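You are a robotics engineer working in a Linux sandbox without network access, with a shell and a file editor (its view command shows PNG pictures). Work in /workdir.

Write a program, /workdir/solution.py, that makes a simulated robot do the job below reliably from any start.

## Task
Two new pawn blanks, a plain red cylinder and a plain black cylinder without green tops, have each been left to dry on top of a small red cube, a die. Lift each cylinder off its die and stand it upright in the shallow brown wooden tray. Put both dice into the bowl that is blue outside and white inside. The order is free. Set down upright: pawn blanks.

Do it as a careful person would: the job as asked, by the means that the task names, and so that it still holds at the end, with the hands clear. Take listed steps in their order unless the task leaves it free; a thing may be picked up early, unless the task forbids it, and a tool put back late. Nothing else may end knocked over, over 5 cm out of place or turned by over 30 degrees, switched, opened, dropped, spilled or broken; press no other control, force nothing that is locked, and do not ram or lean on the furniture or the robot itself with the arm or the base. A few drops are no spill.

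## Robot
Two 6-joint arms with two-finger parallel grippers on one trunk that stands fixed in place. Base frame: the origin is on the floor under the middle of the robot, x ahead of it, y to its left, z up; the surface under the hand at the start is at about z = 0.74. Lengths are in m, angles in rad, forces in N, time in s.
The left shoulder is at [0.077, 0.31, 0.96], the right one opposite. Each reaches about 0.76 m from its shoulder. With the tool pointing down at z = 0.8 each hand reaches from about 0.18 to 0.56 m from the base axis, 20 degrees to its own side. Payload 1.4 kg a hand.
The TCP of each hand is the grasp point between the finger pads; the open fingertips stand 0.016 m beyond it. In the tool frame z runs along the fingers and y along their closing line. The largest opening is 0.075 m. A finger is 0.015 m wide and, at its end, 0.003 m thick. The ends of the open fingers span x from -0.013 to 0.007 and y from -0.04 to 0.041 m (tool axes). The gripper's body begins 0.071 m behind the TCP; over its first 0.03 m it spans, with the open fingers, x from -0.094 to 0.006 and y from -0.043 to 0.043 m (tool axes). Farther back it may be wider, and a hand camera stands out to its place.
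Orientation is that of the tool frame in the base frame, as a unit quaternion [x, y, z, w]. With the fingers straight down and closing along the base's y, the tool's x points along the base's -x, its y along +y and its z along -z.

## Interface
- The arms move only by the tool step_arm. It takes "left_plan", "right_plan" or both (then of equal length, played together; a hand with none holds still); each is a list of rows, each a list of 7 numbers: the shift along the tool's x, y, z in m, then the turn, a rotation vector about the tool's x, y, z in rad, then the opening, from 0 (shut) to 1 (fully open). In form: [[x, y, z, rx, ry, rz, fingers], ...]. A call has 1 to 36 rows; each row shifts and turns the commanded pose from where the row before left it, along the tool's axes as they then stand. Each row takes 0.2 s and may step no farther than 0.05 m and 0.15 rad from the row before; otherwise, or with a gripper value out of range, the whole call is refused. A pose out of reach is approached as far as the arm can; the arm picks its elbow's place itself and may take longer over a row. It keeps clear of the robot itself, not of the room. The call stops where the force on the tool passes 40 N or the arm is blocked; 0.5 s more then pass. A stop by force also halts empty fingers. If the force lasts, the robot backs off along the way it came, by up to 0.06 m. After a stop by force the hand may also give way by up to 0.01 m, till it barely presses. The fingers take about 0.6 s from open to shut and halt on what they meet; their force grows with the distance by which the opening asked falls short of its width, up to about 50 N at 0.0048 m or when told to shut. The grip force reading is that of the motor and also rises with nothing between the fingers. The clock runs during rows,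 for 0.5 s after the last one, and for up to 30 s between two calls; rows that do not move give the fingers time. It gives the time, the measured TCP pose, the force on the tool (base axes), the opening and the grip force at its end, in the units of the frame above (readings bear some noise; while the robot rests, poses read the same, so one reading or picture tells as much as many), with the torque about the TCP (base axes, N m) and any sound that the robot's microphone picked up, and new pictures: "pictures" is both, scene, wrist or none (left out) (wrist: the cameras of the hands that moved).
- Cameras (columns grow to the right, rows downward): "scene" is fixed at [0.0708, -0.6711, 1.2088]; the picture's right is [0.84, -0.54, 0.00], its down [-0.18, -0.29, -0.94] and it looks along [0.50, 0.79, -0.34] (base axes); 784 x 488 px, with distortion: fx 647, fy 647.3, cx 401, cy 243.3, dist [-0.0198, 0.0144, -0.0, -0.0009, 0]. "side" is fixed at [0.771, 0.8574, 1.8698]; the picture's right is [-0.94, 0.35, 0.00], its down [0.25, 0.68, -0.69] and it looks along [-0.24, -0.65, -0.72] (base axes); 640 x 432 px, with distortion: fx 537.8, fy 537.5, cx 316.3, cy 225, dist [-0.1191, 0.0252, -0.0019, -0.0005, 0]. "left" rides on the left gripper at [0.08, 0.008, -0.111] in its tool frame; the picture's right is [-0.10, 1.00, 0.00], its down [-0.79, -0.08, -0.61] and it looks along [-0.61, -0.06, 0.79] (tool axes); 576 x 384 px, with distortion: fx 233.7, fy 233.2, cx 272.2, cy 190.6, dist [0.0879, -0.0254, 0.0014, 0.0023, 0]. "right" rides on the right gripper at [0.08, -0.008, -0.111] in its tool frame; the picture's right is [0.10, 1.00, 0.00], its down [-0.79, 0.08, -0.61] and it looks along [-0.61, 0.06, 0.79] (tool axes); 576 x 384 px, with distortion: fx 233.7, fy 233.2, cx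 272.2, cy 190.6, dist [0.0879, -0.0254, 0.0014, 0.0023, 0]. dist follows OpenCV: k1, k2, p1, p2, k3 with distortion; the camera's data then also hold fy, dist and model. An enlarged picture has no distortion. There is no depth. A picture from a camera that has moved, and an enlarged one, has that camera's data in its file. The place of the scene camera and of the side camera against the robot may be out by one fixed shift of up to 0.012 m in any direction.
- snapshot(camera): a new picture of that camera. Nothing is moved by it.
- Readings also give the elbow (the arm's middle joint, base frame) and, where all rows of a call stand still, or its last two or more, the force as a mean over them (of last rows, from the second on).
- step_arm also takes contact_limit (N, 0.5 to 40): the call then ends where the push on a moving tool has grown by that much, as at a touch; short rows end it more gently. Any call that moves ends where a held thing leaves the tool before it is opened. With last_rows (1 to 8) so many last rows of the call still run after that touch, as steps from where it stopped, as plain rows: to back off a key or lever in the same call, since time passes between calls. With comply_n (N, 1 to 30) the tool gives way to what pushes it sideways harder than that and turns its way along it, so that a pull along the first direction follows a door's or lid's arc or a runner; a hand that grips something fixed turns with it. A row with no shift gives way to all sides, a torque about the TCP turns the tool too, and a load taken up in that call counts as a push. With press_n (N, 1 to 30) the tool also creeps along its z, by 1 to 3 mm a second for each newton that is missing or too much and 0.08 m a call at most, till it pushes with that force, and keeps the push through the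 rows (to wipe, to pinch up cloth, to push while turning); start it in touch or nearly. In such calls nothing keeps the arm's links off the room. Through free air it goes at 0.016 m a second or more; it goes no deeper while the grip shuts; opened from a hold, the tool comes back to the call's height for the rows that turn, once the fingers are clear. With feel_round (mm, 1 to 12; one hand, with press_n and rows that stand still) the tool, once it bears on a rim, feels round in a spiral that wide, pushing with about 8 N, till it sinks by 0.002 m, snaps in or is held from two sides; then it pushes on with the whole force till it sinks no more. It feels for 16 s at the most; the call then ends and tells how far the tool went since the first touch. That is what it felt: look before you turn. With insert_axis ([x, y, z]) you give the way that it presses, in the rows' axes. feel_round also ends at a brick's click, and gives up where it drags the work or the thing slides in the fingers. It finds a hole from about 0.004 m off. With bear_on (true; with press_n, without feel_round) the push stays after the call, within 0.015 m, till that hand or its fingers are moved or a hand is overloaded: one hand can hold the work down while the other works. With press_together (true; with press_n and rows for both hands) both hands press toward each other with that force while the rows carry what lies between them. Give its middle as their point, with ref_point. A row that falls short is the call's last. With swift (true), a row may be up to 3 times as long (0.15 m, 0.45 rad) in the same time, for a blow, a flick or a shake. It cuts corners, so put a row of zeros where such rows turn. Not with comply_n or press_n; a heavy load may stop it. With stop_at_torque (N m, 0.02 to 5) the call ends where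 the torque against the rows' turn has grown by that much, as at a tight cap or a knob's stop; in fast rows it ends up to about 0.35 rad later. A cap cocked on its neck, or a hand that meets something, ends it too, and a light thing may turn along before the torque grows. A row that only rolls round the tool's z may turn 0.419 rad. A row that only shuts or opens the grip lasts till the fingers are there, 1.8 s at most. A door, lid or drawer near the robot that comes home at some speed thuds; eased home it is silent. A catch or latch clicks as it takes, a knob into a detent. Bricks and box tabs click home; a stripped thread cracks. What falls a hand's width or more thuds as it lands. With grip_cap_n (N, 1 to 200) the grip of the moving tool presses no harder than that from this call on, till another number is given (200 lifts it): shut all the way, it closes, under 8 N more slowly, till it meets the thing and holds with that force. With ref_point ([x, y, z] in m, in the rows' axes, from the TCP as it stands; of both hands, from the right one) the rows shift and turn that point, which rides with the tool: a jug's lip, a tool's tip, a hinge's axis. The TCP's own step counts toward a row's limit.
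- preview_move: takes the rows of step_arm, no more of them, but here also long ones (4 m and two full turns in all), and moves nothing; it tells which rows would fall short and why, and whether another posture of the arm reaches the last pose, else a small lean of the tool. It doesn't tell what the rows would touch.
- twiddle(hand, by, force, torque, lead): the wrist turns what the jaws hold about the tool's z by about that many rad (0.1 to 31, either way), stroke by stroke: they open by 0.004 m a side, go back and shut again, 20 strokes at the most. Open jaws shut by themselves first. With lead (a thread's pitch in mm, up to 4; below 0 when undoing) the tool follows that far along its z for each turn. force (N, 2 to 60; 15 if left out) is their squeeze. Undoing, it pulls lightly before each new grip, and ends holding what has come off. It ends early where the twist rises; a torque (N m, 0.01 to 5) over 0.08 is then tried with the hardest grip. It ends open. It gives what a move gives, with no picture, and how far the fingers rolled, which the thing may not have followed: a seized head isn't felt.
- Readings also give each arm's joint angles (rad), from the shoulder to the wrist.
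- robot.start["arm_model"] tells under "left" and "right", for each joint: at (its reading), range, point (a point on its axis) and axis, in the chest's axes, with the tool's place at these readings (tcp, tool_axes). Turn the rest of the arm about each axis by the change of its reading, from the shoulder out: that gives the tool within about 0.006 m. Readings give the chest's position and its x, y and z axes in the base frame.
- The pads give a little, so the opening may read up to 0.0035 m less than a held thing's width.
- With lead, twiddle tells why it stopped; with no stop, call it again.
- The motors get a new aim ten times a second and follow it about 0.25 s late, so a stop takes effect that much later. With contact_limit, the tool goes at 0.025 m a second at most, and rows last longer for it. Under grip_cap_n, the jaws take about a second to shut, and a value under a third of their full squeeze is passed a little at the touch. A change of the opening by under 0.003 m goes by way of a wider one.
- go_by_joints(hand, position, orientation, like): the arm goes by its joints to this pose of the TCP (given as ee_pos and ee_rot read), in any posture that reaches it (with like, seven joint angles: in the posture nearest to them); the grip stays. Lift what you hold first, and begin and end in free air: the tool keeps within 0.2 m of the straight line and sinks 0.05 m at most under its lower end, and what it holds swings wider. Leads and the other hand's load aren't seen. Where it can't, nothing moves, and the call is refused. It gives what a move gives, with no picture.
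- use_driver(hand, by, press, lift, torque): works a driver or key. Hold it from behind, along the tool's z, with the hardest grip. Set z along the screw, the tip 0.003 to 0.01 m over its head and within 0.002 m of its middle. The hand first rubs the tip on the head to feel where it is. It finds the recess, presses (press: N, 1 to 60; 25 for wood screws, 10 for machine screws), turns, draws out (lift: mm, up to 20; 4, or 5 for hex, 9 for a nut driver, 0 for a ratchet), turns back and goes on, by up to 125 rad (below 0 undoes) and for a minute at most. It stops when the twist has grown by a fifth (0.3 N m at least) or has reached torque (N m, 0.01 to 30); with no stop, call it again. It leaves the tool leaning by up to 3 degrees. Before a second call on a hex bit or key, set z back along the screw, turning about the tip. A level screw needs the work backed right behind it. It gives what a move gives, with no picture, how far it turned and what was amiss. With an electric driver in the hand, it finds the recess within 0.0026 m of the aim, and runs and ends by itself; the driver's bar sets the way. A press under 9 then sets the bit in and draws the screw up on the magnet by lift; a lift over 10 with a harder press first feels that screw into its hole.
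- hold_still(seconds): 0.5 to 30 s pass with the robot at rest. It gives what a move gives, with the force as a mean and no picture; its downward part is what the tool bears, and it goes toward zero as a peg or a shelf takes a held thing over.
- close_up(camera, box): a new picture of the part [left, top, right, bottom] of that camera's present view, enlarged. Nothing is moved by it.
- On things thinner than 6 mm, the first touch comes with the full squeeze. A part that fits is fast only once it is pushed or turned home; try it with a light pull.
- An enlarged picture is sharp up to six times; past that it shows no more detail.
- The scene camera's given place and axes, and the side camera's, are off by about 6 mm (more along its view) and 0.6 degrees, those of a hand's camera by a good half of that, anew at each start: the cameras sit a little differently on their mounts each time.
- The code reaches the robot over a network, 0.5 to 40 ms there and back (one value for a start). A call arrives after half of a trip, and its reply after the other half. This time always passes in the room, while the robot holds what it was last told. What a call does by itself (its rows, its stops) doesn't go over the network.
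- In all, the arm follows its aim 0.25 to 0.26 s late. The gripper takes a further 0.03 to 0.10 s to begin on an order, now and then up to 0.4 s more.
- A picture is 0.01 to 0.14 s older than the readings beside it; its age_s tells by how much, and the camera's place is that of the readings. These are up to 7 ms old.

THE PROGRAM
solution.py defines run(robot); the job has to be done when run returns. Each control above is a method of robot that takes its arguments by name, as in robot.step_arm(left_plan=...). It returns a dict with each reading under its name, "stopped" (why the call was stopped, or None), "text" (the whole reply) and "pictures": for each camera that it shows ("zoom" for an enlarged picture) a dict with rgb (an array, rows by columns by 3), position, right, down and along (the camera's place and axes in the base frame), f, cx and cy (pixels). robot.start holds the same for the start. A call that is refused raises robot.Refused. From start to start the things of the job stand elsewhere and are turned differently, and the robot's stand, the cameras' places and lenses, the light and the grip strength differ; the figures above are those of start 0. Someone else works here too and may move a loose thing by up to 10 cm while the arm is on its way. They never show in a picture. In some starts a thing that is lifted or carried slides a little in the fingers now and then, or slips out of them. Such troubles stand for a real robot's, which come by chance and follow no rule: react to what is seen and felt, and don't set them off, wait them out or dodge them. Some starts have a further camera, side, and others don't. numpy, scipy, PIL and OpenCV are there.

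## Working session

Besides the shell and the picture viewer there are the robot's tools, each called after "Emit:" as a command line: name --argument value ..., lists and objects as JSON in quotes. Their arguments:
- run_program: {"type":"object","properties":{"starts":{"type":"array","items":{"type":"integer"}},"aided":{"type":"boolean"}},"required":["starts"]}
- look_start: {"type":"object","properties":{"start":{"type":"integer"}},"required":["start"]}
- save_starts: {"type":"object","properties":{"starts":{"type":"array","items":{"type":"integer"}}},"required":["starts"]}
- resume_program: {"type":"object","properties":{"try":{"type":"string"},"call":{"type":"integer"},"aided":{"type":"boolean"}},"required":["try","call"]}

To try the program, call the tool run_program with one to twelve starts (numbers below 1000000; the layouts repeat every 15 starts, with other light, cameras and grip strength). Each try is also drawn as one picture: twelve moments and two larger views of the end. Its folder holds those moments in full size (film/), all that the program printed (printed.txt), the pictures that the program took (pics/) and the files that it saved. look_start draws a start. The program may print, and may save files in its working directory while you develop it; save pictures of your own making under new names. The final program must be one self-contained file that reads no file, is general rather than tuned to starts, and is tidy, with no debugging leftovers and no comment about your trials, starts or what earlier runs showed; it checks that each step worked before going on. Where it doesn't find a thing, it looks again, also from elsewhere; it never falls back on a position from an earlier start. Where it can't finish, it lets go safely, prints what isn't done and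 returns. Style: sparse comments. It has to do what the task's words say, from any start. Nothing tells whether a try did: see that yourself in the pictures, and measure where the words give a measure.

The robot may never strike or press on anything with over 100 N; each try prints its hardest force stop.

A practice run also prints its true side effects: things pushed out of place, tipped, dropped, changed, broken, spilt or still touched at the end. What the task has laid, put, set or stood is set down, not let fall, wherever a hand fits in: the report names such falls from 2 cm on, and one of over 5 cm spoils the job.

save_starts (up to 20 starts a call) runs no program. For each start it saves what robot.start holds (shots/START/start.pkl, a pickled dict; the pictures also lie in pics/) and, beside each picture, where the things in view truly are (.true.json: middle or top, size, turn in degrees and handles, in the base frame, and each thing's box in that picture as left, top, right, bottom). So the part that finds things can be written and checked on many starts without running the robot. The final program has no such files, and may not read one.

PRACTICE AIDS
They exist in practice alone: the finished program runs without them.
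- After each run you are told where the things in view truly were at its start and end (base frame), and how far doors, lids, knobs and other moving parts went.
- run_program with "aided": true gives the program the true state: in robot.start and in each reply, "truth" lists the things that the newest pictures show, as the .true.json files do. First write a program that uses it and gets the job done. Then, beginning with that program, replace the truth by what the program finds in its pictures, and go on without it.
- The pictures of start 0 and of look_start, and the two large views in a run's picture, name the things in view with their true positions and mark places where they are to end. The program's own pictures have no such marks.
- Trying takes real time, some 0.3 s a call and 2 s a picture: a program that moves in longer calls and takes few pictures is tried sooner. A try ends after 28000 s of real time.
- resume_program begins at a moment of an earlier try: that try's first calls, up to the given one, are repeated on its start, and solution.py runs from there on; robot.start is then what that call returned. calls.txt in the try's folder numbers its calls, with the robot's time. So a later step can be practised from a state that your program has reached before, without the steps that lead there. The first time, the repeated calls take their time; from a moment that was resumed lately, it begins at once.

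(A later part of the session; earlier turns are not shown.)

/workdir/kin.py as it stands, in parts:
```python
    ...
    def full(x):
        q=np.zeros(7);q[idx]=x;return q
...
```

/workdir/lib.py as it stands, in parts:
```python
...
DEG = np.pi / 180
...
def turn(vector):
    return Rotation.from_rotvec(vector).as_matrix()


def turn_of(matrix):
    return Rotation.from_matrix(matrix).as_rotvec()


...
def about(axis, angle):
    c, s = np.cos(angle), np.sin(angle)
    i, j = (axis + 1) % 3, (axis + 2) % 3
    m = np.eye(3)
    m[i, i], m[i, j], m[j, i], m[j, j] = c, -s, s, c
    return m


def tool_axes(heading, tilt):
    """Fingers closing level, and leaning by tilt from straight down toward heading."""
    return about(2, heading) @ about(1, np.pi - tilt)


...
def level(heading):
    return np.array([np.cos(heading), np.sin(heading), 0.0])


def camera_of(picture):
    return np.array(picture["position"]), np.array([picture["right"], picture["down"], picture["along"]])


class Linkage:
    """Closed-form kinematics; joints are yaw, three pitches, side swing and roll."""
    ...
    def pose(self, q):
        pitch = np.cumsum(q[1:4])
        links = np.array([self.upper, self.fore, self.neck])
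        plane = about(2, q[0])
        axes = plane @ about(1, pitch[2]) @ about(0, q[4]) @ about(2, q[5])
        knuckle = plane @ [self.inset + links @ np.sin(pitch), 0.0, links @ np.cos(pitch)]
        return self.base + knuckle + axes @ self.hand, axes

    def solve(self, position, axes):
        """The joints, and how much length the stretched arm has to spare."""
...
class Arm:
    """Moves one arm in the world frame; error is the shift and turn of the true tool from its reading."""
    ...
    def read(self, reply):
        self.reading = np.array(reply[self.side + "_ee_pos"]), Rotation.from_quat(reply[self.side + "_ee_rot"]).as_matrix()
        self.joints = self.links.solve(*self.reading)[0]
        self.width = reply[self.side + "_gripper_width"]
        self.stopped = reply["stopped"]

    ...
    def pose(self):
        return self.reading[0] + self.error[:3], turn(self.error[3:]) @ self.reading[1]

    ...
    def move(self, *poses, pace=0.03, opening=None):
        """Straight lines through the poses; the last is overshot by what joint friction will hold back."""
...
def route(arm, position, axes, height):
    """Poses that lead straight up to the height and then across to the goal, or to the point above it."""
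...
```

```bash
cd /workdir && cut -c1-260 runs/009_start0/dev.txt | sed 's/  */ /g; s/array//g'
```

```text
SPARE 0.006 [ 0.6 -0.1 0.9]
hover pos [ 616.1 -103.8 900.3] cmd-read [ 3.8 -1.3 -3.7] q [ 340.2 995.6 492.1 1065.8 6.3 6.6] j [ -340.0 995.0 733.0 826.0 -1576.0 -7.0] lag [ -5.6 8.0 2.8 -19.1 -6.6 -5.5] F [-13.8 -4.7 -1.7]
above pos [630.2 -99.3 890.3] cmd-read [ 3.7 -1.3 4.2] ('off', ([-5.7, -1.6, -9.7])) q [ 339.2 1199.2 131.2 1237.7 6.1 8.5] j [ -340.0 1204.0 360.0 1004.0 -1576.0 -7.0] lag [ -5.4 54.8 -123.2 55.8 -7.0 -7.1] F [-0.8 -0.2 -0.3]
raw pos [632.6 -98.2 884.0] cmd-read [ 1.3 -2.4 8.0] q [ 339.7 1218.1 119.7 1228.4 6.8 8.8] j [ -340.0 1222.0 353.0 993.0 -1576.0 -7.0] lag [ -6.0 -8.8 -10.6 8.8 -7.6 -7.4] F [5.3 1.2 0.2]
raw pos [630.9 -99.4 880.1] cmd-read [ 3.0 -1.2 9.4] q [ 338.5 1178.7 212.5 1179.4 5.5 8.3] j [ -339.0 1187.0 435.0 949.0 -1576.0 -7.0] lag [ -4.7 13.4 -58.9 30.4 -6.4 -6.9] F [4.6 1.6 0.1]
raw pos [632.0 -99.2 880.0] cmd-read [ 1.9 -1.4 7.0] q [ 338.4 1179.3 213.3 1173.6 6.0 7.7] j [ -339.0 1185.0 440.0 941.0 -1576.0 -7.0] lag [ -4.6 1.0 -25.9 14.3 -6.9 -6.3] F [4.5 2.0 0.6]
raw pos [631.3 -99.3 877.0] cmd-read [ 2.6 -1.3 7.5] q [ 338.6 1160.5 262.6 1143.2 6.2 7.9] j [ -339.0 1171.0 480.0 916.0 -1576.0 -7.0] lag [ -4.9 10.7 -47.0 25.7 -7.0 -6.5] F [4.8 2.2 0.0]
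raw pos [631.2 -99.2 874.1] cmd-read [ 2.7 -1.4 7.9] q [ 338.2 1159.1 276.4 1132.3 3.7 8.1] j [ -339.0 1162.0 510.0 895.0 -1576.0 -7.0] lag [ -4.4 4.8 -36.3 19.3 -4.5 -6.8] F [11.8 5.2 0.0]
raw pos [631.8 -99.0 873.7] cmd-read [ 2.1 -1.6 5.8] q [ 338.9 1161.9 273.0 1131.3 6.3 8.1] j [ -339.0 1162.0 510.0 894.0 -1576.0 -7.0] lag [ -5.1 -4.1 -11.0 4.4 -7.1 -6.7] F [6.0 1.0 0.3]
raw pos [631.5 -99.5 870.6] cmd-read [ 2.4 -1.1 6.4] q [ 337.4 1155.9 296.7 1115.4 2.7 5.7] j [ -339.0 1159.0 532.0 878.0 -1576.0 -7.0] lag [ -3.7 -3.1 -14.7 5.5 -3.6 -4.3] F [-8.6 -2.3 -3.3]
raw pos [632.3 -99.2 870.9] cmd-read [ 1.6 -1.4 3.6] q [ 337.7 1153.8 301.1 1108.5 4.0 7.2] j [ -339.0 1154.0 541.0 867.0 -1576.0 -7.0] lag [-3.9 -5.3 -0.9 -1.8 -4.9 -5.9] F [5.7 2.1 0.1]
raw pos [632.4 -98.2 870.2] cmd-read [ 1.5 -2.4 1.8] q [ 340.2 1148.1 316.4 1095.5 7.9 8.5] j [ -340.0 1152.0 552.0 859.0 -1578.0 -7.0] lag [-6.4 -3.1 0.8 -2.1 -8.8 -7.2] F [12.3 4.4 1.4]
raw pos [632.5 -98.7 867.6] cmd-read [ 1.4 -1.9 1.9] q [ 339.2 1149.4 323.6 1088.9 7.0 7.8] j [ -339.0 1152.0 557.0 853.0 -1576.0 -7.0] lag [-5.4 -7.4 9.5 -8.4 -7.9 -6.4] F [1.2 0.6 0.3]
raw pos [632.4 -99.0 863.6] cmd-read [ 1.5 -1.6 3.4] q [ 338.7 1143.2 351.6 1067.1 6.8 7.4] j [ -339.0 1147.0 585.0 831.0 -1576.0 -7.0] lag [-4.9 -3.8 -3.6 1.0 -7.6 -6.0] F [5.0 2.0 0.6]
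raw pos [633.0 -98.0 862.7] cmd-read [ 0.9 -2.6 1.8] q [ 339.5 1146.9 348.8 1064.1 5.1 6.7] j [ -340.0 1145.0 593.0 820.0 -1578.0 -7.0] lag [-5.7 -9.6 13.3 -8.0 -6.0 -5.3] F [12.8 4.6 2.2]
above pos [ 631.7 -100.2 894.5] cmd-read [ 0.1 -1.1 -3.5] ('off', ([-4.2, -2.5, -5.5])) q [ 337.1 1205.9 103.8 1250.6 5.1 2.2] j [ -337.0 1225.0 304.0 1031.0 -1576.0 -3.0] lag [ -3.3 48.4 -86.8 46.4 -6.1 -1.7] F [-3.2 -1.1 1.8]
comp pos [629.8 -99.2 885.6] cmd-read [-0.7 -1.7 -4.1] ('off', ([ -6.1, -1.5, -11.9])) q [ 339.1 1241.0 62.2 1275.5 4.0 7.6] j [ -339.0 1244.0 295.0 1038.0 -1576.0 -9.0] lag [ -4.1 18.3 -24.2 16.3 -5.5 4.9] F [ 3.9 1.2 -1.2]
comp pos [635.4 -97.9 892.0] cmd-read [ -4.0 -2.8 -12.2] ('off', ([-0.5, -0.2, -3.0])) q [ 337.6 1231.7 66.6 1250.0 2.9 8.8] j [ -339.0 1244.0 281.0 1023.0 -1576.0 -9.0] lag [ -3.5 32.3 -28.6 30.6 -3.8 2.9] F [-3.2 -0.3 1.8]
comp pos [ 630.8 -100.0 877.0] cmd-read [ 1.7 -2.1 0.5] ('off', ([ -5.1, -2.3, -15.5])) q [ 338.6 1254.4 67.6 1264.0 8.0 4.3] j [ -339.0 1264.0 288.0 1035.0 -1580.0 -5.0] lag [ -3.8 14.1 -29.6 12.2 0.5 -3.8] F [-0.9 -1.3 0.5]
comp pos [637.4 -96.9 894.3] cmd-read [-1.4 -1.9 -6.3] ('off', ([1.5, 0.8, 4.3])) q [ 338.6 1261.8 0.0 1276.5 5.0 8.9] j [ -339.0 1246.0 272.0 1019.0 -1576.0 -9.0] lag [ -4.2 -15.9 52.7 -22.6 -6.5 3.7] F [-1.4 -0.4 0.8]
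comp pos [ 630.5 -100.1 866.8] cmd-read [ 5.9 0.7 19.2] ('off', ([ -5.4, -2.4, -20.7])) q [ 337.3 1290.6 30.8 1278.1 2.7 2.8] j [ -337.0 1272.0 309.0 1018.0 -1573.0 -3.0] lag [ -3.2 -97.5 137.7 -92.2 -4.6 -2.3] F [ 4.9 2.0 -3.4]
comp pos [643.7 -95.0 904.0] cmd-read [-2.7 -3.3 -3.6] ('off', ([ 7.8, 2.7, 19.0])) q [ 338.6 1166.2 173.0 1152.6 6.5 7.9] j [ -339.0 1171.0 401.0 918.0 -1578.0 -9.0] lag [ -3.6 -12.9 33.4 -5.1 1.6 4.6] F [5.4 0.9 0.2]
comp pos [632.2 -98.6 879.4] cmd-read [-0.4 -1.5 -1.9] ('off', ([-3.7, -0.9, -3.1])) q [ 338.1 1181.0 212.6 1171.8 2.7 10.4] j [ -339.0 1183.0 447.0 934.0 -1574.0 -10.0] lag [ -3.4 -8.8 24.1 -12.5 -4.5 1.1] F [3.6 1.4 1.1]
comp pos [634.3 -99.4 880.6] cmd-read [ 2.5 -1.1 7.4] ('off', ([-1.6, -1.7, 0.6])) q [ 337.0 1151.0 273.2 1125.3 6.9 9.4] j [ -337.0 1155.0 501.0 892.0 -1578.0 -10.0] lag [ -2.1 -6.7 -10.6 2.1 1.2 -8.8] F [-5.1 -1.4 -1.4]
comp pos [636.8 -97.5 882.3] cmd-read [ 1.2 -0.1 2.7] ('off', ([0.9, 0.2, 4.8])) q [ 337.8 1167.9 236.7 1136.1 1.8 0.7] j [ -339.0 1168.0 475.0 897.0 -1573.0 -2.0] lag [-1.6 -3.9 0.2 -3.8 -3.7 -2.7] F [-1.5 0.0 -1.1]
comp pos [638.2 -97.7 881.8] cmd-read [ 1.8 -0.1 9.1] ('off', ([ 2.3, -0.0, 6.8])) q [ 337.0 1161.9 253.1 1119.1 4.0 5.1] j [ -337.0 1164.0 487.0 883.0 -1574.0 -5.0] lag [ -0.3 -24.6 20.4 -16.1 4.1 4.9] F [ 7.2 2.2 -1.7]
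comp pos [635.4 -97.8 875.4] cmd-read [2.4 0.1 6.1] ('off', ([-0.5, -0.1, 2.9])) q [ 338.5 1153.9 289.5 1103.5 5.6 8.9] j [ -339.0 1150.0 536.0 859.0 -1578.0 -9.0] lag [ -0.6 -17.7 17.8 -19.1 3.1 2.9] F [-14.1 -5.2 -1.4]
comp pos [636.8 -98.0 867.6] cmd-read [ 0.1 -0.6 -0.5] ('off', ([ 0.9, -0.3, -2.4])) q [ 337.6 1141.8 346.6 1052.2 5.4 5.6] j [ -339.0 1145.0 579.0 817.0 -1576.0 -7.0] lag [ 0.1 11.3 -21.9 15.6 2.4 -5.9] F [-11.3 -3.9 -0.7]
SPARE 0.02 [ 0.6 -0.1 0.9]
hover pos [ 602.0 -108.9 891.4] cmd-read [ 2.3 -0.2 14.5] q [339.9 910.9 679.6 975.8 6.3 7.1] j [ -340.0 913.0 915.0 738.0 -1576.0 -7.0] lag [ -0.7 -29.8 8.5 -9.7 1.6 -4.9] F [ 7.3 3.2 -0.6]
above pos [625.2 -99.2 911.9] cmd-read [ -3.3 -3.0 -13.6] ('off', ([ 3.0, 3.2, 11.9])) q [ 340.5 1022.5 409.3 1086.2 -0.7 4.9] j [ -342.0 1023.0 649.0 846.0 -1573.0 -5.0] lag [-2.7 22.6 -2.9 15.4 0.3 -2.5] F [4.1 1.1 1.7]
raw pos [ 623.6 -100.7 906.5] cmd-read [ -1.7 -1.5 -10.7] q [ 339.5 1025.8 419.2 1086.2 0.7 4.1] j [ -340.0 1025.0 660.0 845.0 -1573.0 -5.0] lag [-1.7 16.6 2.3 3.1 -1.1 -1.8] F [-1.2 0.3 1.5]
raw pos [ 622.0 -101.0 901.1] cmd-read [-0.1 -1.2 -7.8] q [ 340.1 1024.7 439.2 1076.3 1.9 5.1] j [ -340.0 1025.0 681.0 834.0 -1573.0 -5.0] lag [-2.3 15.5 -3.4 0.9 -2.2 -2.8] F [-8.0 -2.4 -0.1]
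raw pos [ 622.8 -101.8 898.9] cmd-read [-0.9 -0.4 -8.1] q [ 337.8 1022.3 453.4 1062.2 -0.4 5.5] j [ -339.0 1025.0 689.0 824.0 -1573.0 -5.0] lag [ 0.1 15.9 -3.9 3.3 0.1 -3.2] F [7.0 2.5 1.7]
raw pos [ 622.6 -100.9 897.3] cmd-read [-0.7 -1.3 -9.0] q [ 340.0 1026.6 450.7 1062.9 1.8 5.0] j [ -340.0 1025.0 695.0 820.0 -1573.0 -5.0] lag [-2.1 9.9 11.9 -8.8 -2.1 -2.6] F [0.2 0.4 0.2]
raw pos [ 621.7 -101.8 892.1] cmd-read [ 0.2 -0.4 -6.3] q [ 339.5 1017.6 487.6 1037.1 3.7 6.0] j [ -339.0 1023.0 716.0 805.0 -1573.0 -5.0] lag [ -1.7 17.5 -12.4 5.8 -4.0 -3.6] F [3.0 0.8 1.8]
raw pos [ 622.0 -101.5 888.9] cmd-read [-0.1 -0.7 -5.6] q [ 339.8 1019.1 497.4 1025.7 3.8 6.3] j [ -339.0 1021.0 733.0 789.0 -1573.0 -5.0] lag [ -2.0 14.9 -10.2 6.2 -4.2 -3.9] F [6.6 2.8 2.4]
raw pos [ 621.5 -101.9 884.7] cmd-read [ 0.4 -0.3 -3.9] q [ 339.1 1024.0 502.5 1022.1 2.6 6.3] j [ -339.0 1021.0 747.0 780.0 -1573.0 -5.0] lag [-1.3 9.2 -3.7 -0.8 -2.9 -3.9] F [-2.8 -1.4 0.2]
raw pos [ 621.2 -101.7 883.0] cmd-read [ 0.7 -0.5 -4.7] q [ 339.1 1018.1 521.2 1007.1 0.4 4.9] j [ -340.0 1019.0 757.0 770.0 -1573.0 -5.0] lag [ -1.3 14.4 -11.2 3.6 -0.8 -2.5] F [1.7 0.5 1.4]
raw pos [ 622.2 -101.2 883.0] cmd-read [-0.3 -1.0 -7.2] q [ 339.6 1019.0 521.1 1001.9 1.2 4.8] j [ -340.0 1019.0 759.0 763.0 -1573.0 -5.0] lag [-1.7 13.0 -0.4 -1.5 -1.6 -2.4] F [6.4 2.1 2.9]
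raw pos [ 622.1 -101.7 879.4] cmd-read [-0.2 -0.5 -6.1] q [ 339.4 1016.9 539.4 986.0 3.6 5.9] j [ -339.0 1019.0 773.0 750.0 -1573.0 -5.0] lag [-1.6 14.9 -8.3 4.2 -4.0 -3.6] F [0.6 0.0 1.3]
raw pos [ 622.7 -101.2 879.2] cmd-read [-0.8 -1.0 -8.4] q [ 339.4 1018.6 537.8 983.7 2.0 6.4] j [ -339.0 1019.0 778.0 744.0 -1573.0 -5.0] lag [-1.6 13.2 3.3 -3.4 -2.4 -4.0] F [3.9 1.5 1.7]
raw pos [ 622.7 -100.9 877.1] cmd-read [-0.8 -1.3 -8.8] q [ 339.9 1019.3 544.7 976.2 1.7 4.9] j [ -340.0 1019.0 784.0 737.0 -1573.0 -5.0] lag [-2.1 12.6 6.1 -5.6 -2.1 -2.6] F [-0.3 0.5 1.8]
above pos [ 619.5 -103.4 894.6] cmd-read [ 0.2 -2.1 -6.3] ('off', ([-2.7, -1.0, -5.4])) q [ 338.4 1059.3 386.6 1126.5 5.2 8.3] j [ -339.0 1061.0 625.0 887.0 -1576.0 -9.0] lag [ -2.6 1.7 19.8 -15.6 4.5 4.6] F [-12.6 -4.7 -1.9]
comp pos [ 622.5 -103.1 889.2] cmd-read [ 0.1 -1.4 3.7] ('off', ([ 0.3, -0.7, -8.3])) q [ 336.7 1044.1 443.6 1067.7 3.5 8.5] j [ -337.0 1045.0 679.0 831.0 -1574.0 -9.0] lag [-0.9 -9.7 5.4 -0.2 5.8 3.2] F [12.8 5.3 1.4]
comp pos [ 620.1 -102.2 888.0] cmd-read [ 1.2 1.1 10.7] ('off', ([-2.1, 0.2, -7.0])) q [ 339.8 1047.4 438.3 1080.2 4.9 9.5] j [ -340.0 1047.0 677.0 840.0 -1574.0 -9.0] lag [ 2.6 -23.4 10.5 -9.2 5.6 0.7] F [-1.9 -0.3 -1.6]
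comp pos [ 621.1 -101.5 890.1] cmd-read [ 1.6 -0.3 10.3] ('off', ([-1.1, 0.9, -2.4])) q [ 341.1 1034.1 460.0 1059.5 6.9 7.3] j [ -340.0 1037.0 695.0 822.0 -1578.0 -9.0] lag [ -0.0 -25.7 16.8 -14.2 3.5 -6.4] F [-7.0 -3.0 -2.4]
comp pos [ 622.2 -102.7 890.1] cmd-read [ 1.4 -1.3 9.2] ('off', ([-0.0, -0.3, 0.1])) q [ 338.1 1026.3 477.2 1043.2 5.3 8.5] j [ -339.0 1026.0 717.0 803.0 -1576.0 -9.0] lag [ -3.6 -22.0 12.6 -9.3 -4.8 -7.9] F [7.5 2.9 0.1]
comp pos [ 621.6 -103.7 883.8] cmd-read [ 0.4 -0.6 -0.8] ('off', ([-0.6, -1.3, -3.7])) q [ 337.7 1025.9 501.1 1024.9 7.2 3.8] j [ -337.0 1025.0 745.0 782.0 -1576.0 -3.0] lag [-2.8 1.1 1.1 -2.1 -7.2 -4.7] F [-4.9 -2.2 0.4]
comp pos [ 621.4 -102.8 885.2] cmd-read [ 1.1 0.2 -1.0] ('off', ([-0.8, -0.4, 0.2])) q [ 337.0 1020.5 507.3 1020.5 -0.5 5.1] j [ -337.0 1023.0 744.0 784.0 -1569.0 -3.0] lag [ -1.3 8.3 -11.6 3.5 -2.0 6.0] F [0.8 0.1 0.5]
comp pos [ 624.1 -100.0 886.7] cmd-read [ 1.4 1.1 -3.9] ('off', ([1.9, 2.4, 4.2])) q [ 340.2 1025.3 497.3 1012.7 1.8 9.0] j [ -340.0 1030.0 730.0 778.0 -1574.0 -9.0] lag [ 2.2 9.8 -2.9 -7.9 5.7 4.0] F [-12.0 -4.4 -1.9]
comp pos [ 623.6 -102.7 876.8] cmd-read [ 0.4 -2.9 -2.9] ('off', ([ 1.4, -0.3, -3.2])) q [ 337.1 1032.6 518.2 996.3 3.7 4.0] j [ -337.0 1031.0 759.0 756.0 -1574.0 -5.0] lag [-2.7 3.4 3.3 -1.9 6.8 -2.9] F [-13.8 -5.0 -0.4]
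comp pos [ 625.2 -102.8 878.2] cmd-read [ 0.2 -1.1 7.0] ('off', ([ 3.0, -0.4, 0.7])) q [ 337.7 1030.9 518.8 989.7 10.1 6.4] j [ -339.0 1030.0 761.0 747.0 -1580.0 -7.0] lag [ -2.0 -19.3 13.4 -5.6 1.4 6.7] F [4.8 1.5 0.4]
comp pos [ 622.9 -101.5 875.0] cmd-read [ 0.4 -0.9 7.5] ('off', ([0.7, 0.9, 0.0])) q [ 340.4 1027.8 535.0 982.7 7.7 6.0] j [ -340.0 1028.0 773.0 744.0 -1578.0 -7.0] lag [ -3.9 -21.6 16.6 -8.7 -6.2 7.7] F [0.4 0.6 0.1]
comp pos [ 622.6 -103.2 872.4] cmd-read [ 0.4 -0.0 7.8] ('off', ([ 0.4, -0.8, -0.1])) q [ 336.2 1026.9 545.6 976.2 3.4 11.8] j [ -337.0 1026.0 789.0 733.0 -1576.0 -12.0] lag [ -1.8 -23.0 19.1 -12.2 -4.8 3.0] F [11.8 4.6 0.2]
comp pos [ 621.8 -101.3 871.5] cmd-read [-0.2 1.8 6.2] ('off', ([-0.4, 1.1, 1.5])) q [ 340.5 1026.6 549.7 972.8 4.1 3.2] j [ -340.0 1025.0 792.0 731.0 -1576.0 -3.0] lag [ 1.9 -24.0 27.2 -20.2 -4.2 -0.4] F [-3.0 -2.3 -1.7]
beyond pos [641.0 -93.7 875.0] cmd-read [37.4 13.7 2.7] q [ 341.7 1253.1 96.0 1191.5 4.1 3.9] j [ -342.0 1283.0 274.0 986.0 -1576.0 -5.0] lag [ -0.5 62.0 -96.0 25.6 -4.9 -2.2] F [ 2.3 0.6 -0.9]
t: 48.3
left_ee_pos: [0.3027, 0.46, 0.9993]
left_ee_rot: [-0.153, 0.988, 0.004, 0.027]
left_wrist_force: [-1.1, -0.5, 0.2]
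left_ft_torque: [0.01, 0.05, -0.04]
left_gripper_width: 0.0749
left_grip_force: 0.2
left_joint angles: [-0.553, 0.187, 0.0, 1.536, 1.367, 1.557, -0.246]
left_elbow: [0.119, 0.3359, 1.219]
right_ee_pos: [0.641, -0.0937, 0.875]
right_ee_rot: [-0.16, 0.942, 0.049, 0.292]
right_wrist_force: [2.3, 0.6, -0.9]
right_ft_torque: [-0.05, 0.08, -0.03]
right_gripper_width: 0.0749
right_grip_force: 0.1
right_joint angles: [0.342, 1.283, 0.0, 0.274, 0.986, 1.576, 0.005]
right_elbow: [0.3168, -0.2079, 1.0347]
right hand out of reach, approached as far as the arm can: row 2 (row 2: the arm is stretched; short by 0.01 m and 0.0 rad)
right joints allow a turn about the tool's z of: [2.094, -2.094]
chest position: [-0.0, 0.0002, 0.9601]
chest axes: [[1.0, 0.0, 0.0], [0.0, 1.0, 0.0], [0.0, 0.0, 1.0]]
back pos [ 583.1 -114.4 864.0] cmd-read [38.5 14.9 13.7] q [341.7 820.3 954.1 787.5 4.8 4.8] j [ -342.0 820.0 1194.0 548.0 -1576.0 -3.0] lag [ 0.8 182.3 -377.1 165.1 -4.9 -2.0] F [ 6.6 1.4 -1.4]
t: 49.6
left_ee_pos: [0.3027, 0.46, 0.9993]
left_ee_rot: [-0.153, 0.988, 0.004, 0.027]
left_wrist_force: [-1.0, -0.3, -0.4]
left_ft_torque: [-0.01, 0.02, -0.04]
left_gripper_width: 0.0749
left_grip_force: 0.0
left_joint angles: [-0.553, 0.187, 0.0, 1.536, 1.367, 1.557, -0.246]
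left_elbow: [0.119, 0.3359, 1.219]
right_ee_pos: [0.5831, -0.1144, 0.864]
right_ee_rot: [-0.16, 0.945, 0.047, 0.282]
right_wrist_force: [6.6, 1.4, -1.4]
right_ft_torque: [-0.02, 0.03, -0.05]
right_gripper_width: 0.0749
right_grip_force: 0.1
right_joint angles: [0.342, 0.82, 0.0, 1.194, 0.548, 1.576, 0.003]
right_elbow: [0.2611, -0.229, 1.1399]
right joints allow a turn about the tool's z of: [2.094, -2.094]
chest position: [-0.0, 0.0002, 0.9601]
chest axes: [[1.0, 0.0, 0.0], [0.0, 1.0, 0.0], [0.0, 0.0, 1.0]]
creep pos [ 590.2 -111.5 873.9] cmd-read [35.2 13.3 3.8] q [342.4 822.9 919.6 793.9 4.4 2.1] j [ -342.0 822.0 1159.0 553.0 -1576.0 -3.0] lag [ -0.0 208.7 -397.5 184.5 -4.6 0.6] F [-1.9 -1.1 -1.6]
 t: 50.3
creep pos [ 593.4 -110.5 880.9] cmd-read [35.8 13.6 -3.2] q [342.0 825.1 891.0 811.7 4.1 3.5] j [ -342.0 826.0 1131.0 571.0 -1576.0 -3.0] lag [ 0.3 238.6 -430.1 195.8 -4.3 -0.9] F [-6.2 -2.9 -1.0]
 t: 51.0
creep pos [ 596.3 -109.6 882.0] cmd-read [36.7 14.0 -4.3] q [341.8 836.6 867.1 821.6 4.3 2.9] j [ -342.0 838.0 1107.0 581.0 -1574.0 -3.0] lag [ 0.3 263.7 -476.7 219.8 -4.5 -0.4] F [-9.6 -2.7 -1.8]
 t: 51.7
creep pos [ 599.9 -108.9 880.3] cmd-read [36.8 14.6 -2.6] q [340.8 855.8 839.6 830.0 3.6 2.1] j [ -342.0 857.0 1077.0 593.0 -1574.0 -3.0] lag [ 1.3 288.8 -535.4 253.4 -3.9 0.4] F [-7.2 -3.0 -0.5]
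 t: 52.5
creep pos [ 603.9 -106.8 882.1] cmd-read [36.6 13.8 -4.4] q [342.2 875.7 797.4 850.3 5.4 5.0] j [ -342.0 878.0 1035.0 613.0 -1576.0 -3.0] lag [ -0.2 331.3 -616.6 294.0 -5.7 -2.6] F [-9.4 -2.4 -0.3]
 t: 53.2
creep pos [ 607.3 -105.5 881.7] cmd-read [37.0 13.8 -4.0] q [342.2 897.7 758.2 869.4 4.5 3.2] j [ -342.0 899.0 997.0 630.0 -1576.0 -3.0] lag [ -0.3 399.7 -758.2 365.3 -4.8 -0.9] F [-13.2 -5.2 -2.4]
 t: 53.9
creep pos [ 611.4 -104.0 881.9] cmd-read [36.7 13.6 -4.2] q [342.3 922.1 712.9 890.3 5.1 5.2] j [ -342.0 922.0 955.0 649.0 -1576.0 -3.0] lag [ -0.4 377.4 -712.9 342.3 -5.5 -2.9] F [-7.8 -2.7 -0.8]
 t: 54.6
creep pos [ 615.0 -102.8 882.1] cmd-read [36.9 13.7 -4.4] q [342.1 944.6 670.5 910.2 4.4 3.1] j [ -342.0 946.0 909.0 670.0 -1576.0 -3.0] lag [ -0.3 356.9 -670.5 320.4 -4.9 -1.0] F [-10.5 -4.3 -0.6]
 t: 55.4
creep pos [ 619.4 -100.9 882.5] cmd-read [36.3 13.1 -4.8] q [342.7 974.7 613.2 937.4 5.4 5.5] j [ -342.0 974.0 855.0 695.0 -1576.0 -3.0] lag [ -1.0 328.9 -613.2 291.2 -5.9 -3.4] F [-7.2 -3.0 -1.1]
 t: 56.1
creep pos [623.0 -99.9 882.9] cmd-read [36.4 13.4 -5.2] q [ 342.2 1000.1 564.0 961.2 5.1 5.1] j [ -342.0 1000.0 805.0 721.0 -1576.0 -3.0] lag [ -0.6 305.5 -564.0 265.4 -5.6 -3.1] F [-7.2 -3.2 -0.7]
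 t: 56.8
creep pos [626.7 -98.2 882.5] cmd-read [36.5 13.0 -4.8] q [ 342.8 1030.3 508.5 986.6 4.8 3.8] j [ -344.0 1033.0 744.0 749.0 -1576.0 -5.0] lag [ -1.3 277.2 -508.5 238.1 -5.5 -1.8] F [-0.6 -0.3 -0.2]
 t: 57.5
creep pos [630.5 -96.9 882.5] cmd-read [36.5 13.0 -4.8] q [ 342.8 1063.2 445.8 1016.3 5.4 5.6] j [ -344.0 1061.0 688.0 775.0 -1576.0 -3.0] lag [ -1.4 246.2 -445.8 206.5 -6.1 -3.7] F [-10.3 -3.6 -0.5]
 t: 58.2
['stopped', 'text', 't', 'left_ee_pos', 'left_ee_rot', 'left_wrist_force', 'left_ft_torque', 'left_gripper_width', 'left_grip_force', 'left_joint angles', 'left_elbow', 'right_ee_pos', 'right_ee_rot', 'right_wrist_force', 'right_ft_torque', 'right_gripper_widt
```

```bash
cd /workdir && cat > parts/x_exp.py <<'E'


def run(robot):
    import pickle
    rng = np.random.default_rng(1)
    data, last = [], {}
    class Spy:
        start, Refused = robot.start, robot.Refused
        def step_arm(s, **k):
            last.update(robot.step_arm(**k)); return last
    spy = Spy()
    left, arm = Arm(spy, "left"), Arm(spy, "right")
    left.move(*route(left, np.array([0.3, 0.46, 1.0]), tool_axes(0.3, 0.05), 0.9))
    def go(position, axes, pace, tag):
        here, now = arm.command
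        shift, spin = position - here, turn_of(now.T @ axes)
        count = int(max(np.linalg.norm(shift) / pace, np.linalg.norm(spin) / min(0.14, 5 * pace))) + 1
        rows = []
        for _ in range(count):
            rows.append([*map(float, now.T @ shift / count), *map(float, spin / count), 0.5]); now = now @ turn(spin / count)
        arm.read(spy.step_arm(right_plan=rows)); arm.command = position, axes
        e = dict(tag=tag, cmd=arm.command, read=arm.reading, j=last["right_joint angles"], F=last["right_wrist_force"], out="out of reach" in last["text"], pace=pace)
        if len(data) % 10 == 0:
            e["cam"] = camera_of(robot.snapshot(camera="right")["pictures"]["right"])
        data.append(e)
    axes = tool_axes(0.33, 34 * DEG)
    def far(spare, z):
        p = np.array([0.3, -0.215, z])
        while arm.links.solve(p, axes)[1] > spare: p = p + 0.0005 * level(0.33)
        return p
    for spare in (0.18, 0.11, 0.05, 0.016):
        p = far(spare, 0.87)
        go(p, axes, 0.035, spare)
        for k in range(30):
            size = rng.choice([0.003, 0.008, 0.02])
            d = rng.uniform(-1, 1, 3) * size * [0.4 if spare < .02 else 1, 1, 1]
            target = np.clip((arm.command[0] - p) @ about(2, .33) + d, [-0.03, -0.03, -0.02], [0.006, 0.03, 0.015])
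            go(p + about(2, .33) @ target, axes @ turn(rng.uniform(-1, 1, 3) * size * 1.5), 0.008, spare)
    pickle.dump(dict(data=data, model=robot.start["arm_model"]["right"], chest=robot.start["chest position"], camera=arm.camera), open("exp.pkl", "wb"))
E
cat lib.py parts/x_exp.py > solution.py
```

```text
(no output)
```

Emit:
run_program --starts '[12,21,24]'

```text
start 12: the program ran to its end; ended at 112 s after 138 calls; force stops 0; side effects: none; picture: runs/010_start12/film.png
truly, at the start (base frame, m): pawn blank middle [0.48, 0.1, 0.771], turned -90.0 degrees; piece tray top [0.674, 0.148, 0.745], turned 43.0 degrees; pawn blank middle [0.48, -0.05, 0.771], turned -90.0 degrees; dice middle [0.48, 0.1, 0.748], turned -90.0 degrees; bowl middle [0.658, -0.094, 0.774], turned 27.0 degrees; dice middle [0.48, -0.05, 0.748], turned -90.0 degrees; kitchen scale tare button middle [0.609, -0.36, 0.759], slid to -0.0 (shut 0.0, open 0.002)
truly, at the end (base frame, m): pawn blank middle [0.48, 0.1, 0.771], turned -90.0 degrees; piece tray top [0.674, 0.148, 0.745], turned 43.0 degrees; pawn blank middle [0.48, -0.05, 0.771], turned -90.0 degrees; dice middle [0.48, 0.1, 0.748], turned -90.0 degrees; bowl middle [0.658, -0.094, 0.774], turned 27.0 degrees; dice middle [0.48, -0.05, 0.748], turned -90.0 degrees; kitchen scale middle [0.695, -0.305, 0.749], turned -90.0 degrees; kitchen scale tare button middle [0.609, -0.36, 0.759], slid to -0.0 (shut 0.0, open 0.002); marker pen middle [0.89, -0.11, 0.749], turned 7.0 degrees; pen middle [0.9, -0.15, 0.745], turned -10.0 degrees; piece tray middle [0.674, 0.148, 0.751], turned 43.0 degrees; clock clear key middle [0.886, 0.005, 0.787], slid to -0.0 (shut 0.0, open 0.002); clock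 minutes key middle [0.886, 0.05, 0.787], slid to -0.0 (shut 0.0, open 0.002); score card middle [0.9, -0.28, 0.74], turned -86.0 degrees; clock rocker middle [0.913, 0.05, 0.787], turned to 6.0 degrees (shut -6.0, open 6.0); clock start key middle [0.886, 0.095, 0.787], slid to -0.0 (shut 0.0, open 0.002)
truly, parts that move: kitchen scale tare button slides from 0 (shut) to 2 (open) mm: -0 at the start, -0 to -0 on the way, -0 at the end; work light switch turns from -10 (shut) to 10 (open) degrees: 10 at the start, 10 to 10 on the way, 10 at the end; top desk pedestal drawer slides from 0 (shut) to 455 (open) mm: 0 at the start, 0 to 0 on the way, 0 at the end; clock clear key slides from 0 (shut) to 2 (open) mm: -0 at the start, -0 to -0 on the way, -0 at the end; clock minutes key slides from 0 (shut) to 2 (open) mm: -0 at the start, -0 to -0 on the way, -0 at the end; clock rocker turns from -6 (shut) to 6 (open) degrees: 6 at the start, 6 to 6 on the way, 6 at the end; clock start key slides from 0 (shut) to 2 (open) mm: -0 at the start, -0 to -0 on the way, -0 at the end

start 21: the program ran to its end; ended at 117 s after 138 calls; force stops 0; side effects: none; picture: runs/010_start21/film.png
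truly, at the start (base frame, m): pawn blank middle [0.48, 0.1, 0.771], turned -90.0 degrees; piece tray top [0.731, 0.132, 0.745], turned 91.0 degrees; pawn blank middle [0.48, -0.05, 0.771], turned -90.0 degrees; dice middle [0.48, 0.1, 0.748], turned -90.0 degrees; bowl middle [0.649, -0.081, 0.774], turned -173.0 degrees; dice middle [0.48, -0.05, 0.748], turned -90.0 degrees
truly, at the end (base frame, m): pawn blank middle [0.48, 0.1, 0.771], turned -90.0 degrees; piece tray top [0.731, 0.132, 0.745], turned 91.0 degrees; pawn blank middle [0.48, -0.05, 0.771], turned -90.0 degrees; dice middle [0.48, 0.1, 0.748], turned -90.0 degrees; bowl middle [0.649, -0.081, 0.774], turned -173.0 degrees; dice middle [0.48, -0.05, 0.748], turned -90.0 degrees; kitchen scale middle [0.695, -0.305, 0.749], turned -90.0 degrees; kitchen scale tare button middle [0.609, -0.36, 0.759], slid to -0.0 (shut 0.0, open 0.002); marker pen middle [0.89, -0.11, 0.749], turned 7.0 degrees; pen middle [0.9, -0.15, 0.745], turned -10.0 degrees; clock clear key middle [0.886, 0.005, 0.787], slid to -0.0 (shut 0.0, open 0.002); piece tray middle [0.731, 0.132, 0.751], turned 91.0 degrees; clock minutes key middle [0.886, 0.05, 0.787], slid to -0.0 (shut 0.0, open 0.002); score card middle [0.9, -0.28, 0.74], turned -86.0 degrees; clock rocker middle [0.913, 0.05, 0.787], turned to 6.0 degrees (shut -6.0, open 6.0); clock start key middle [0.886, 0.095, 0.787], slid to -0.0 (shut 0.0, open 0.002)
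truly, parts that move: kitchen scale tare button slides from 0 (shut) to 2 (open) mm: -0 at the start, -0 to -0 on the way, -0 at the end; work light switch turns from -10 (shut) to 10 (open) degrees: 10 at the start, 10 to 10 on the way, 10 at the end; top desk pedestal drawer slides from 0 (shut) to 455 (open) mm: 0 at the start, 0 to 0 on the way, 0 at the end; clock clear key slides from 0 (shut) to 2 (open) mm: -0 at the start, -0 to -0 on the way, -0 at the end; clock minutes key slides from 0 (shut) to 2 (open) mm: -0 at the start, -0 to -0 on the way, -0 at the end; clock rocker turns from -6 (shut) to 6 (open) degrees: 6 at the start, 6 to 6 on the way, 6 at the end; clock start key slides from 0 (shut) to 2 (open) mm: -0 at the start, -0 to -0 on the way, -0 at the end

start 24: the program ran to its end; ended at 112 s after 138 calls; force stops 0; side effects: none; picture: runs/010_start24/film.png
truly, at the start (base frame, m): pawn blank middle [0.48, 0.15, 0.771], turned -90.0 degrees; piece tray top [0.634, 0.13, 0.745], turned -179.0 degrees; pawn blank middle [0.48, 0.0, 0.771], turned -90.0 degrees; dice middle [0.48, 0.15, 0.748], turned -90.0 degrees; bowl middle [0.682, -0.045, 0.774], turned -157.0 degrees; dice middle [0.48, 0.0, 0.748], turned -90.0 degrees
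truly, at the end (base frame, m): pawn blank middle [0.48, 0.15, 0.771], turned -90.0 degrees; piece tray top [0.634, 0.13, 0.745], turned -179.0 degrees; pawn blank middle [0.48, 0.0, 0.771], turned -90.0 degrees; dice middle [0.48, 0.15, 0.748], turned -90.0 degrees; bowl middle [0.682, -0.045, 0.774], turned -157.0 degrees; dice middle [0.48, 0.0, 0.748], turned -90.0 degrees; kitchen scale middle [0.695, -0.255, 0.749], turned -90.0 degrees; kitchen scale tare button middle [0.609, -0.31, 0.759], slid to -0.0 (shut 0.0, open 0.002); piece tray middle [0.634, 0.13, 0.751], turned -179.0 degrees; pen middle [0.9, -0.1, 0.745], turned -10.0 degrees; marker pen middle [0.89, -0.06, 0.749], turned 7.0 degrees; score card middle [0.9, -0.23, 0.74], turned -86.0 degrees; clock clear key middle [0.886, 0.055, 0.787], slid to -0.0 (shut 0.0, open 0.002); clock minutes key middle [0.886, 0.1, 0.787], slid to -0.0 (shut 0.0, open 0.002); mug middle [0.9, -0.35, 0.787], turned -140.0 degrees; clock rocker middle [0.913, 0.101, 0.787], turned to 6.0 degrees (shut -6.0, open 6.0)
truly, parts that move: kitchen scale tare button slides from 0 (shut) to 2 (open) mm: -0 at the start, -0 to -0 on the way, -0 at the end; work light switch turns from -10 (shut) to 10 (open) degrees: 10 at the start, 10 to 10 on the way, 10 at the end; top desk pedestal drawer slides from 0 (shut) to 455 (open) mm: 0 at the start, 0 to 0 on the way, 0 at the end; clock clear key slides from 0 (shut) to 2 (open) mm: -0 at the start, -0 to -0 on the way, -0 at the end; clock minutes key slides from 0 (shut) to 2 (open) mm: -0 at the start, -0 to -0 on the way, -0 at the end; clock rocker turns from -6 (shut) to 6 (open) degrees: 6 at the start, 6 to 6 on the way, 6 at the end; clock start key slides from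 0 (shut) to 2 (open) mm: -0 at the start, -0 to -0 on the way, -0 at the end
```

```bash
cd /workdir && python3 -c "import matplotlib" 2>&1; cat > an10.py <<'E'
import pickle,numpy as np
from lib import *
np.set_printoptions(precision=1,suppress=True,linewidth=200,floatmode='fixed')
W,H=300,220
rows=[]
for st in (12,21,24):
    D=pickle.load(open(f'runs/010_start{st}/exp.pkl','rb'));m=D['model'];ch=np.array(D['chest']);L=Linkage(m,ch)
    pick=[0,1,3,4,5,6]
    zero=L.solve(m['tcp']+ch,np.array(m['tool_axes']).T)[0]-np.array(m['at'])[pick]
    print(st,'zero',zero*1e3,'outs',sum(e['out'] for e in D['data']))
    Q=np.array([np.array(e['j'])[pick]+zero for e in D['data']]);C=np.array([L.solve(*e['cmd'])[0] for e in D['data']])
    d=np.array([L.pose(q)[0]-e['read'][0] for q,e in zip(Q,D['data'])])*1e3;print(' FK-read',d.mean(0),d.std(0))
    d=np.array([L.pose(q)[0]+L.pose(q)[1]@D['camera'][0]-e['cam'][0] for q,e in zip(Q,D['data']) if 'cam' in e])*1e3;print(' FK-cam',d.mean(0),d.std(0))
    tags=np.array([e['tag'] for e in D['data']]);lag=(C-Q)*1e3;dq=np.vstack([np.zeros(6),np.diff(Q,axis=0)])*1e3
    ims=[]
    for k in range(6):
        im=np.full((H,W,3),255,np.uint8);cv2.line(im,(0,H//2),(W,H//2),(200,200,200));cv2.line(im,(W//2,0),(W//2,H),(200,200,200))
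        for y in (-20,-10,10,20):cv2.line(im,(0,H//2+y*4),(W,H//2+y*4),(235,235,235))
        for t,col in zip((.18,.11,.05,.016),((255,0,0),(0,160,0),(0,0,255),(200,0,200))):
            for a,b in zip(dq[tags==t,k],lag[tags==t,k]):
                cv2.circle(im,(int(W/2+np.sign(a)*np.sqrt(min(abs(a),100))*14),int(H/2-b*4)),2,col,-1)
        cv2.putText(im,f'{st} j{k}',(3,12),0,.45,(0,0,0));ims.append(im)
    rows.append(np.hstack(ims))
    for t in (.18,.11,.05,.016):
        s=tags==t;up=np.array([np.mean(lag[s&(dq[:,k]>2),k]) for k in range(6)]);dn=np.array([np.mean(lag[s&(dq[:,k]<-2),k]) for k in range(6)])
        sd=np.array([np.std(np.r_[lag[s&(dq[:,k]>2),k]-up[k],lag[s&(dq[:,k]<-2),k]-dn[k]]) for k in range(6)])
        print('  ',t,'play',(up-dn)/2,'sag',(up+dn)/2,'sd',sd)
cv2.imwrite('v/a.png',np.vstack(rows)[...,::-1])
E
python3 an10.py 2>&1 | grep -v Warn
```

```text
Traceback (most recent call last):
  File "<string>", line 1, in <module>
    import matplotlib
ModuleNotFoundError: No module named 'matplotlib'
12 zero [   -0.2     0.0  -240.3   240.3 -1570.9    -0.1] outs 0
 FK-read [ 0.2 -0.1 -0.2] [0.3 0.3 0.4]
 FK-cam [-0.1 -0.3 -0.2] [0.2 0.3 0.3]
   0.18 play [ 2.8 11.1  7.8  6.4  4.5  5.2] sag [-0.7 -2.0 -1.5  1.8 -0.2 -0.9] sd [2.7 4.3 4.7 4.5 2.7 2.8]
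   0.11 play [ 2.5 13.0  5.9  6.2  4.7  5.2] sag [-0.5 -0.7 -1.3 -0.6  1.2 -0.3] sd [2.5 3.6 6.7 4.8 3.6 2.4]
   0.05 play [ 2.9 14.8  7.6  6.9  3.4  5.2] sag [-0.9 -2.2  2.9 -1.8  0.1 -1.1] sd [1.4 3.8 6.8 5.2 3.0 2.7]
   0.016 play [ 2.3  7.5 10.0  8.2  4.2  4.0] sag [  0.3 -11.1   7.6  -3.4  -0.2  -0.5] sd [ 2.3 15.7 10.2  7.7  3.2  2.2]
21 zero [    0.0     0.3  -240.4   240.0 -1570.8    -0.0] outs 0
 FK-read [ 0.2  0.2 -0.1] [0.3 0.3 0.3]
 FK-cam [-0.4 -0.3 -0.3] [0.3 0.2 0.2]
   0.18 play [2.8 8.5 8.2 7.4 4.7 4.2] sag [-0.5 -2.5  1.3 -1.7  0.7 -0.7] sd [2.2 5.1 5.2 5.3 4.2 2.2]
   0.11 play [ 1.8 10.2  6.7  5.5  4.5  3.9] sag [-1.7 -1.2  2.4 -2.9 -0.2 -1.4] sd [2.2 5.1 6.6 6.6 3.0 1.9]
   0.05 play [ 2.7 12.4  4.4  4.2  5.0  4.2] sag [-0.4 -3.2  4.5 -3.7 -0.6  0.1] sd [2.1 5.3 6.2 6.4 3.4 2.1]
   0.016 play [2.5 8.0 6.6 7.3 4.6 4.2] sag [ 0.4 -6.7  9.0 -4.0 -0.7 -0.8] sd [ 1.3 14.5 12.9  8.9  2.3  2.1]
24 zero [    0.2     0.1  -240.3   240.4 -1570.9     0.1] outs 0
 FK-read [ 0.0 -0.0 -0.1] [0.2 0.4 0.3]
 FK-cam [ 0.9 -0.8 -0.6] [0.2 0.2 0.2]
   0.18 play [2.2 8.9 8.4 6.9 4.0 3.6] sag [-0.1 -3.2  1.3 -4.1 -0.6 -0.2] sd [1.7 4.9 3.5 4.8 3.2 2.2]
   0.11 play [ 1.7 11.9  7.3  5.3  4.1  3.3] sag [-0.4  0.6 -2.3 -2.9 -0.6 -0.9] sd [1.5 4.0 6.0 6.9 2.7 2.6]
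   0.05 play [ 2.9 10.8  6.1  5.3  4.5  4.4] sag [-0.8 -0.1 -1.0 -1.6 -1.1 -1.0] sd [2.0 7.0 4.5 5.4 3.7 2.0]
   0.016 play [ 2.3 14.6  9.3  7.8  2.6  3.4] sag [ 0.3 -3.2  3.7 -4.7 -0.3 -0.6] sd [ 2.5  8.4 11.9  9.0  3.1  2.6]
```

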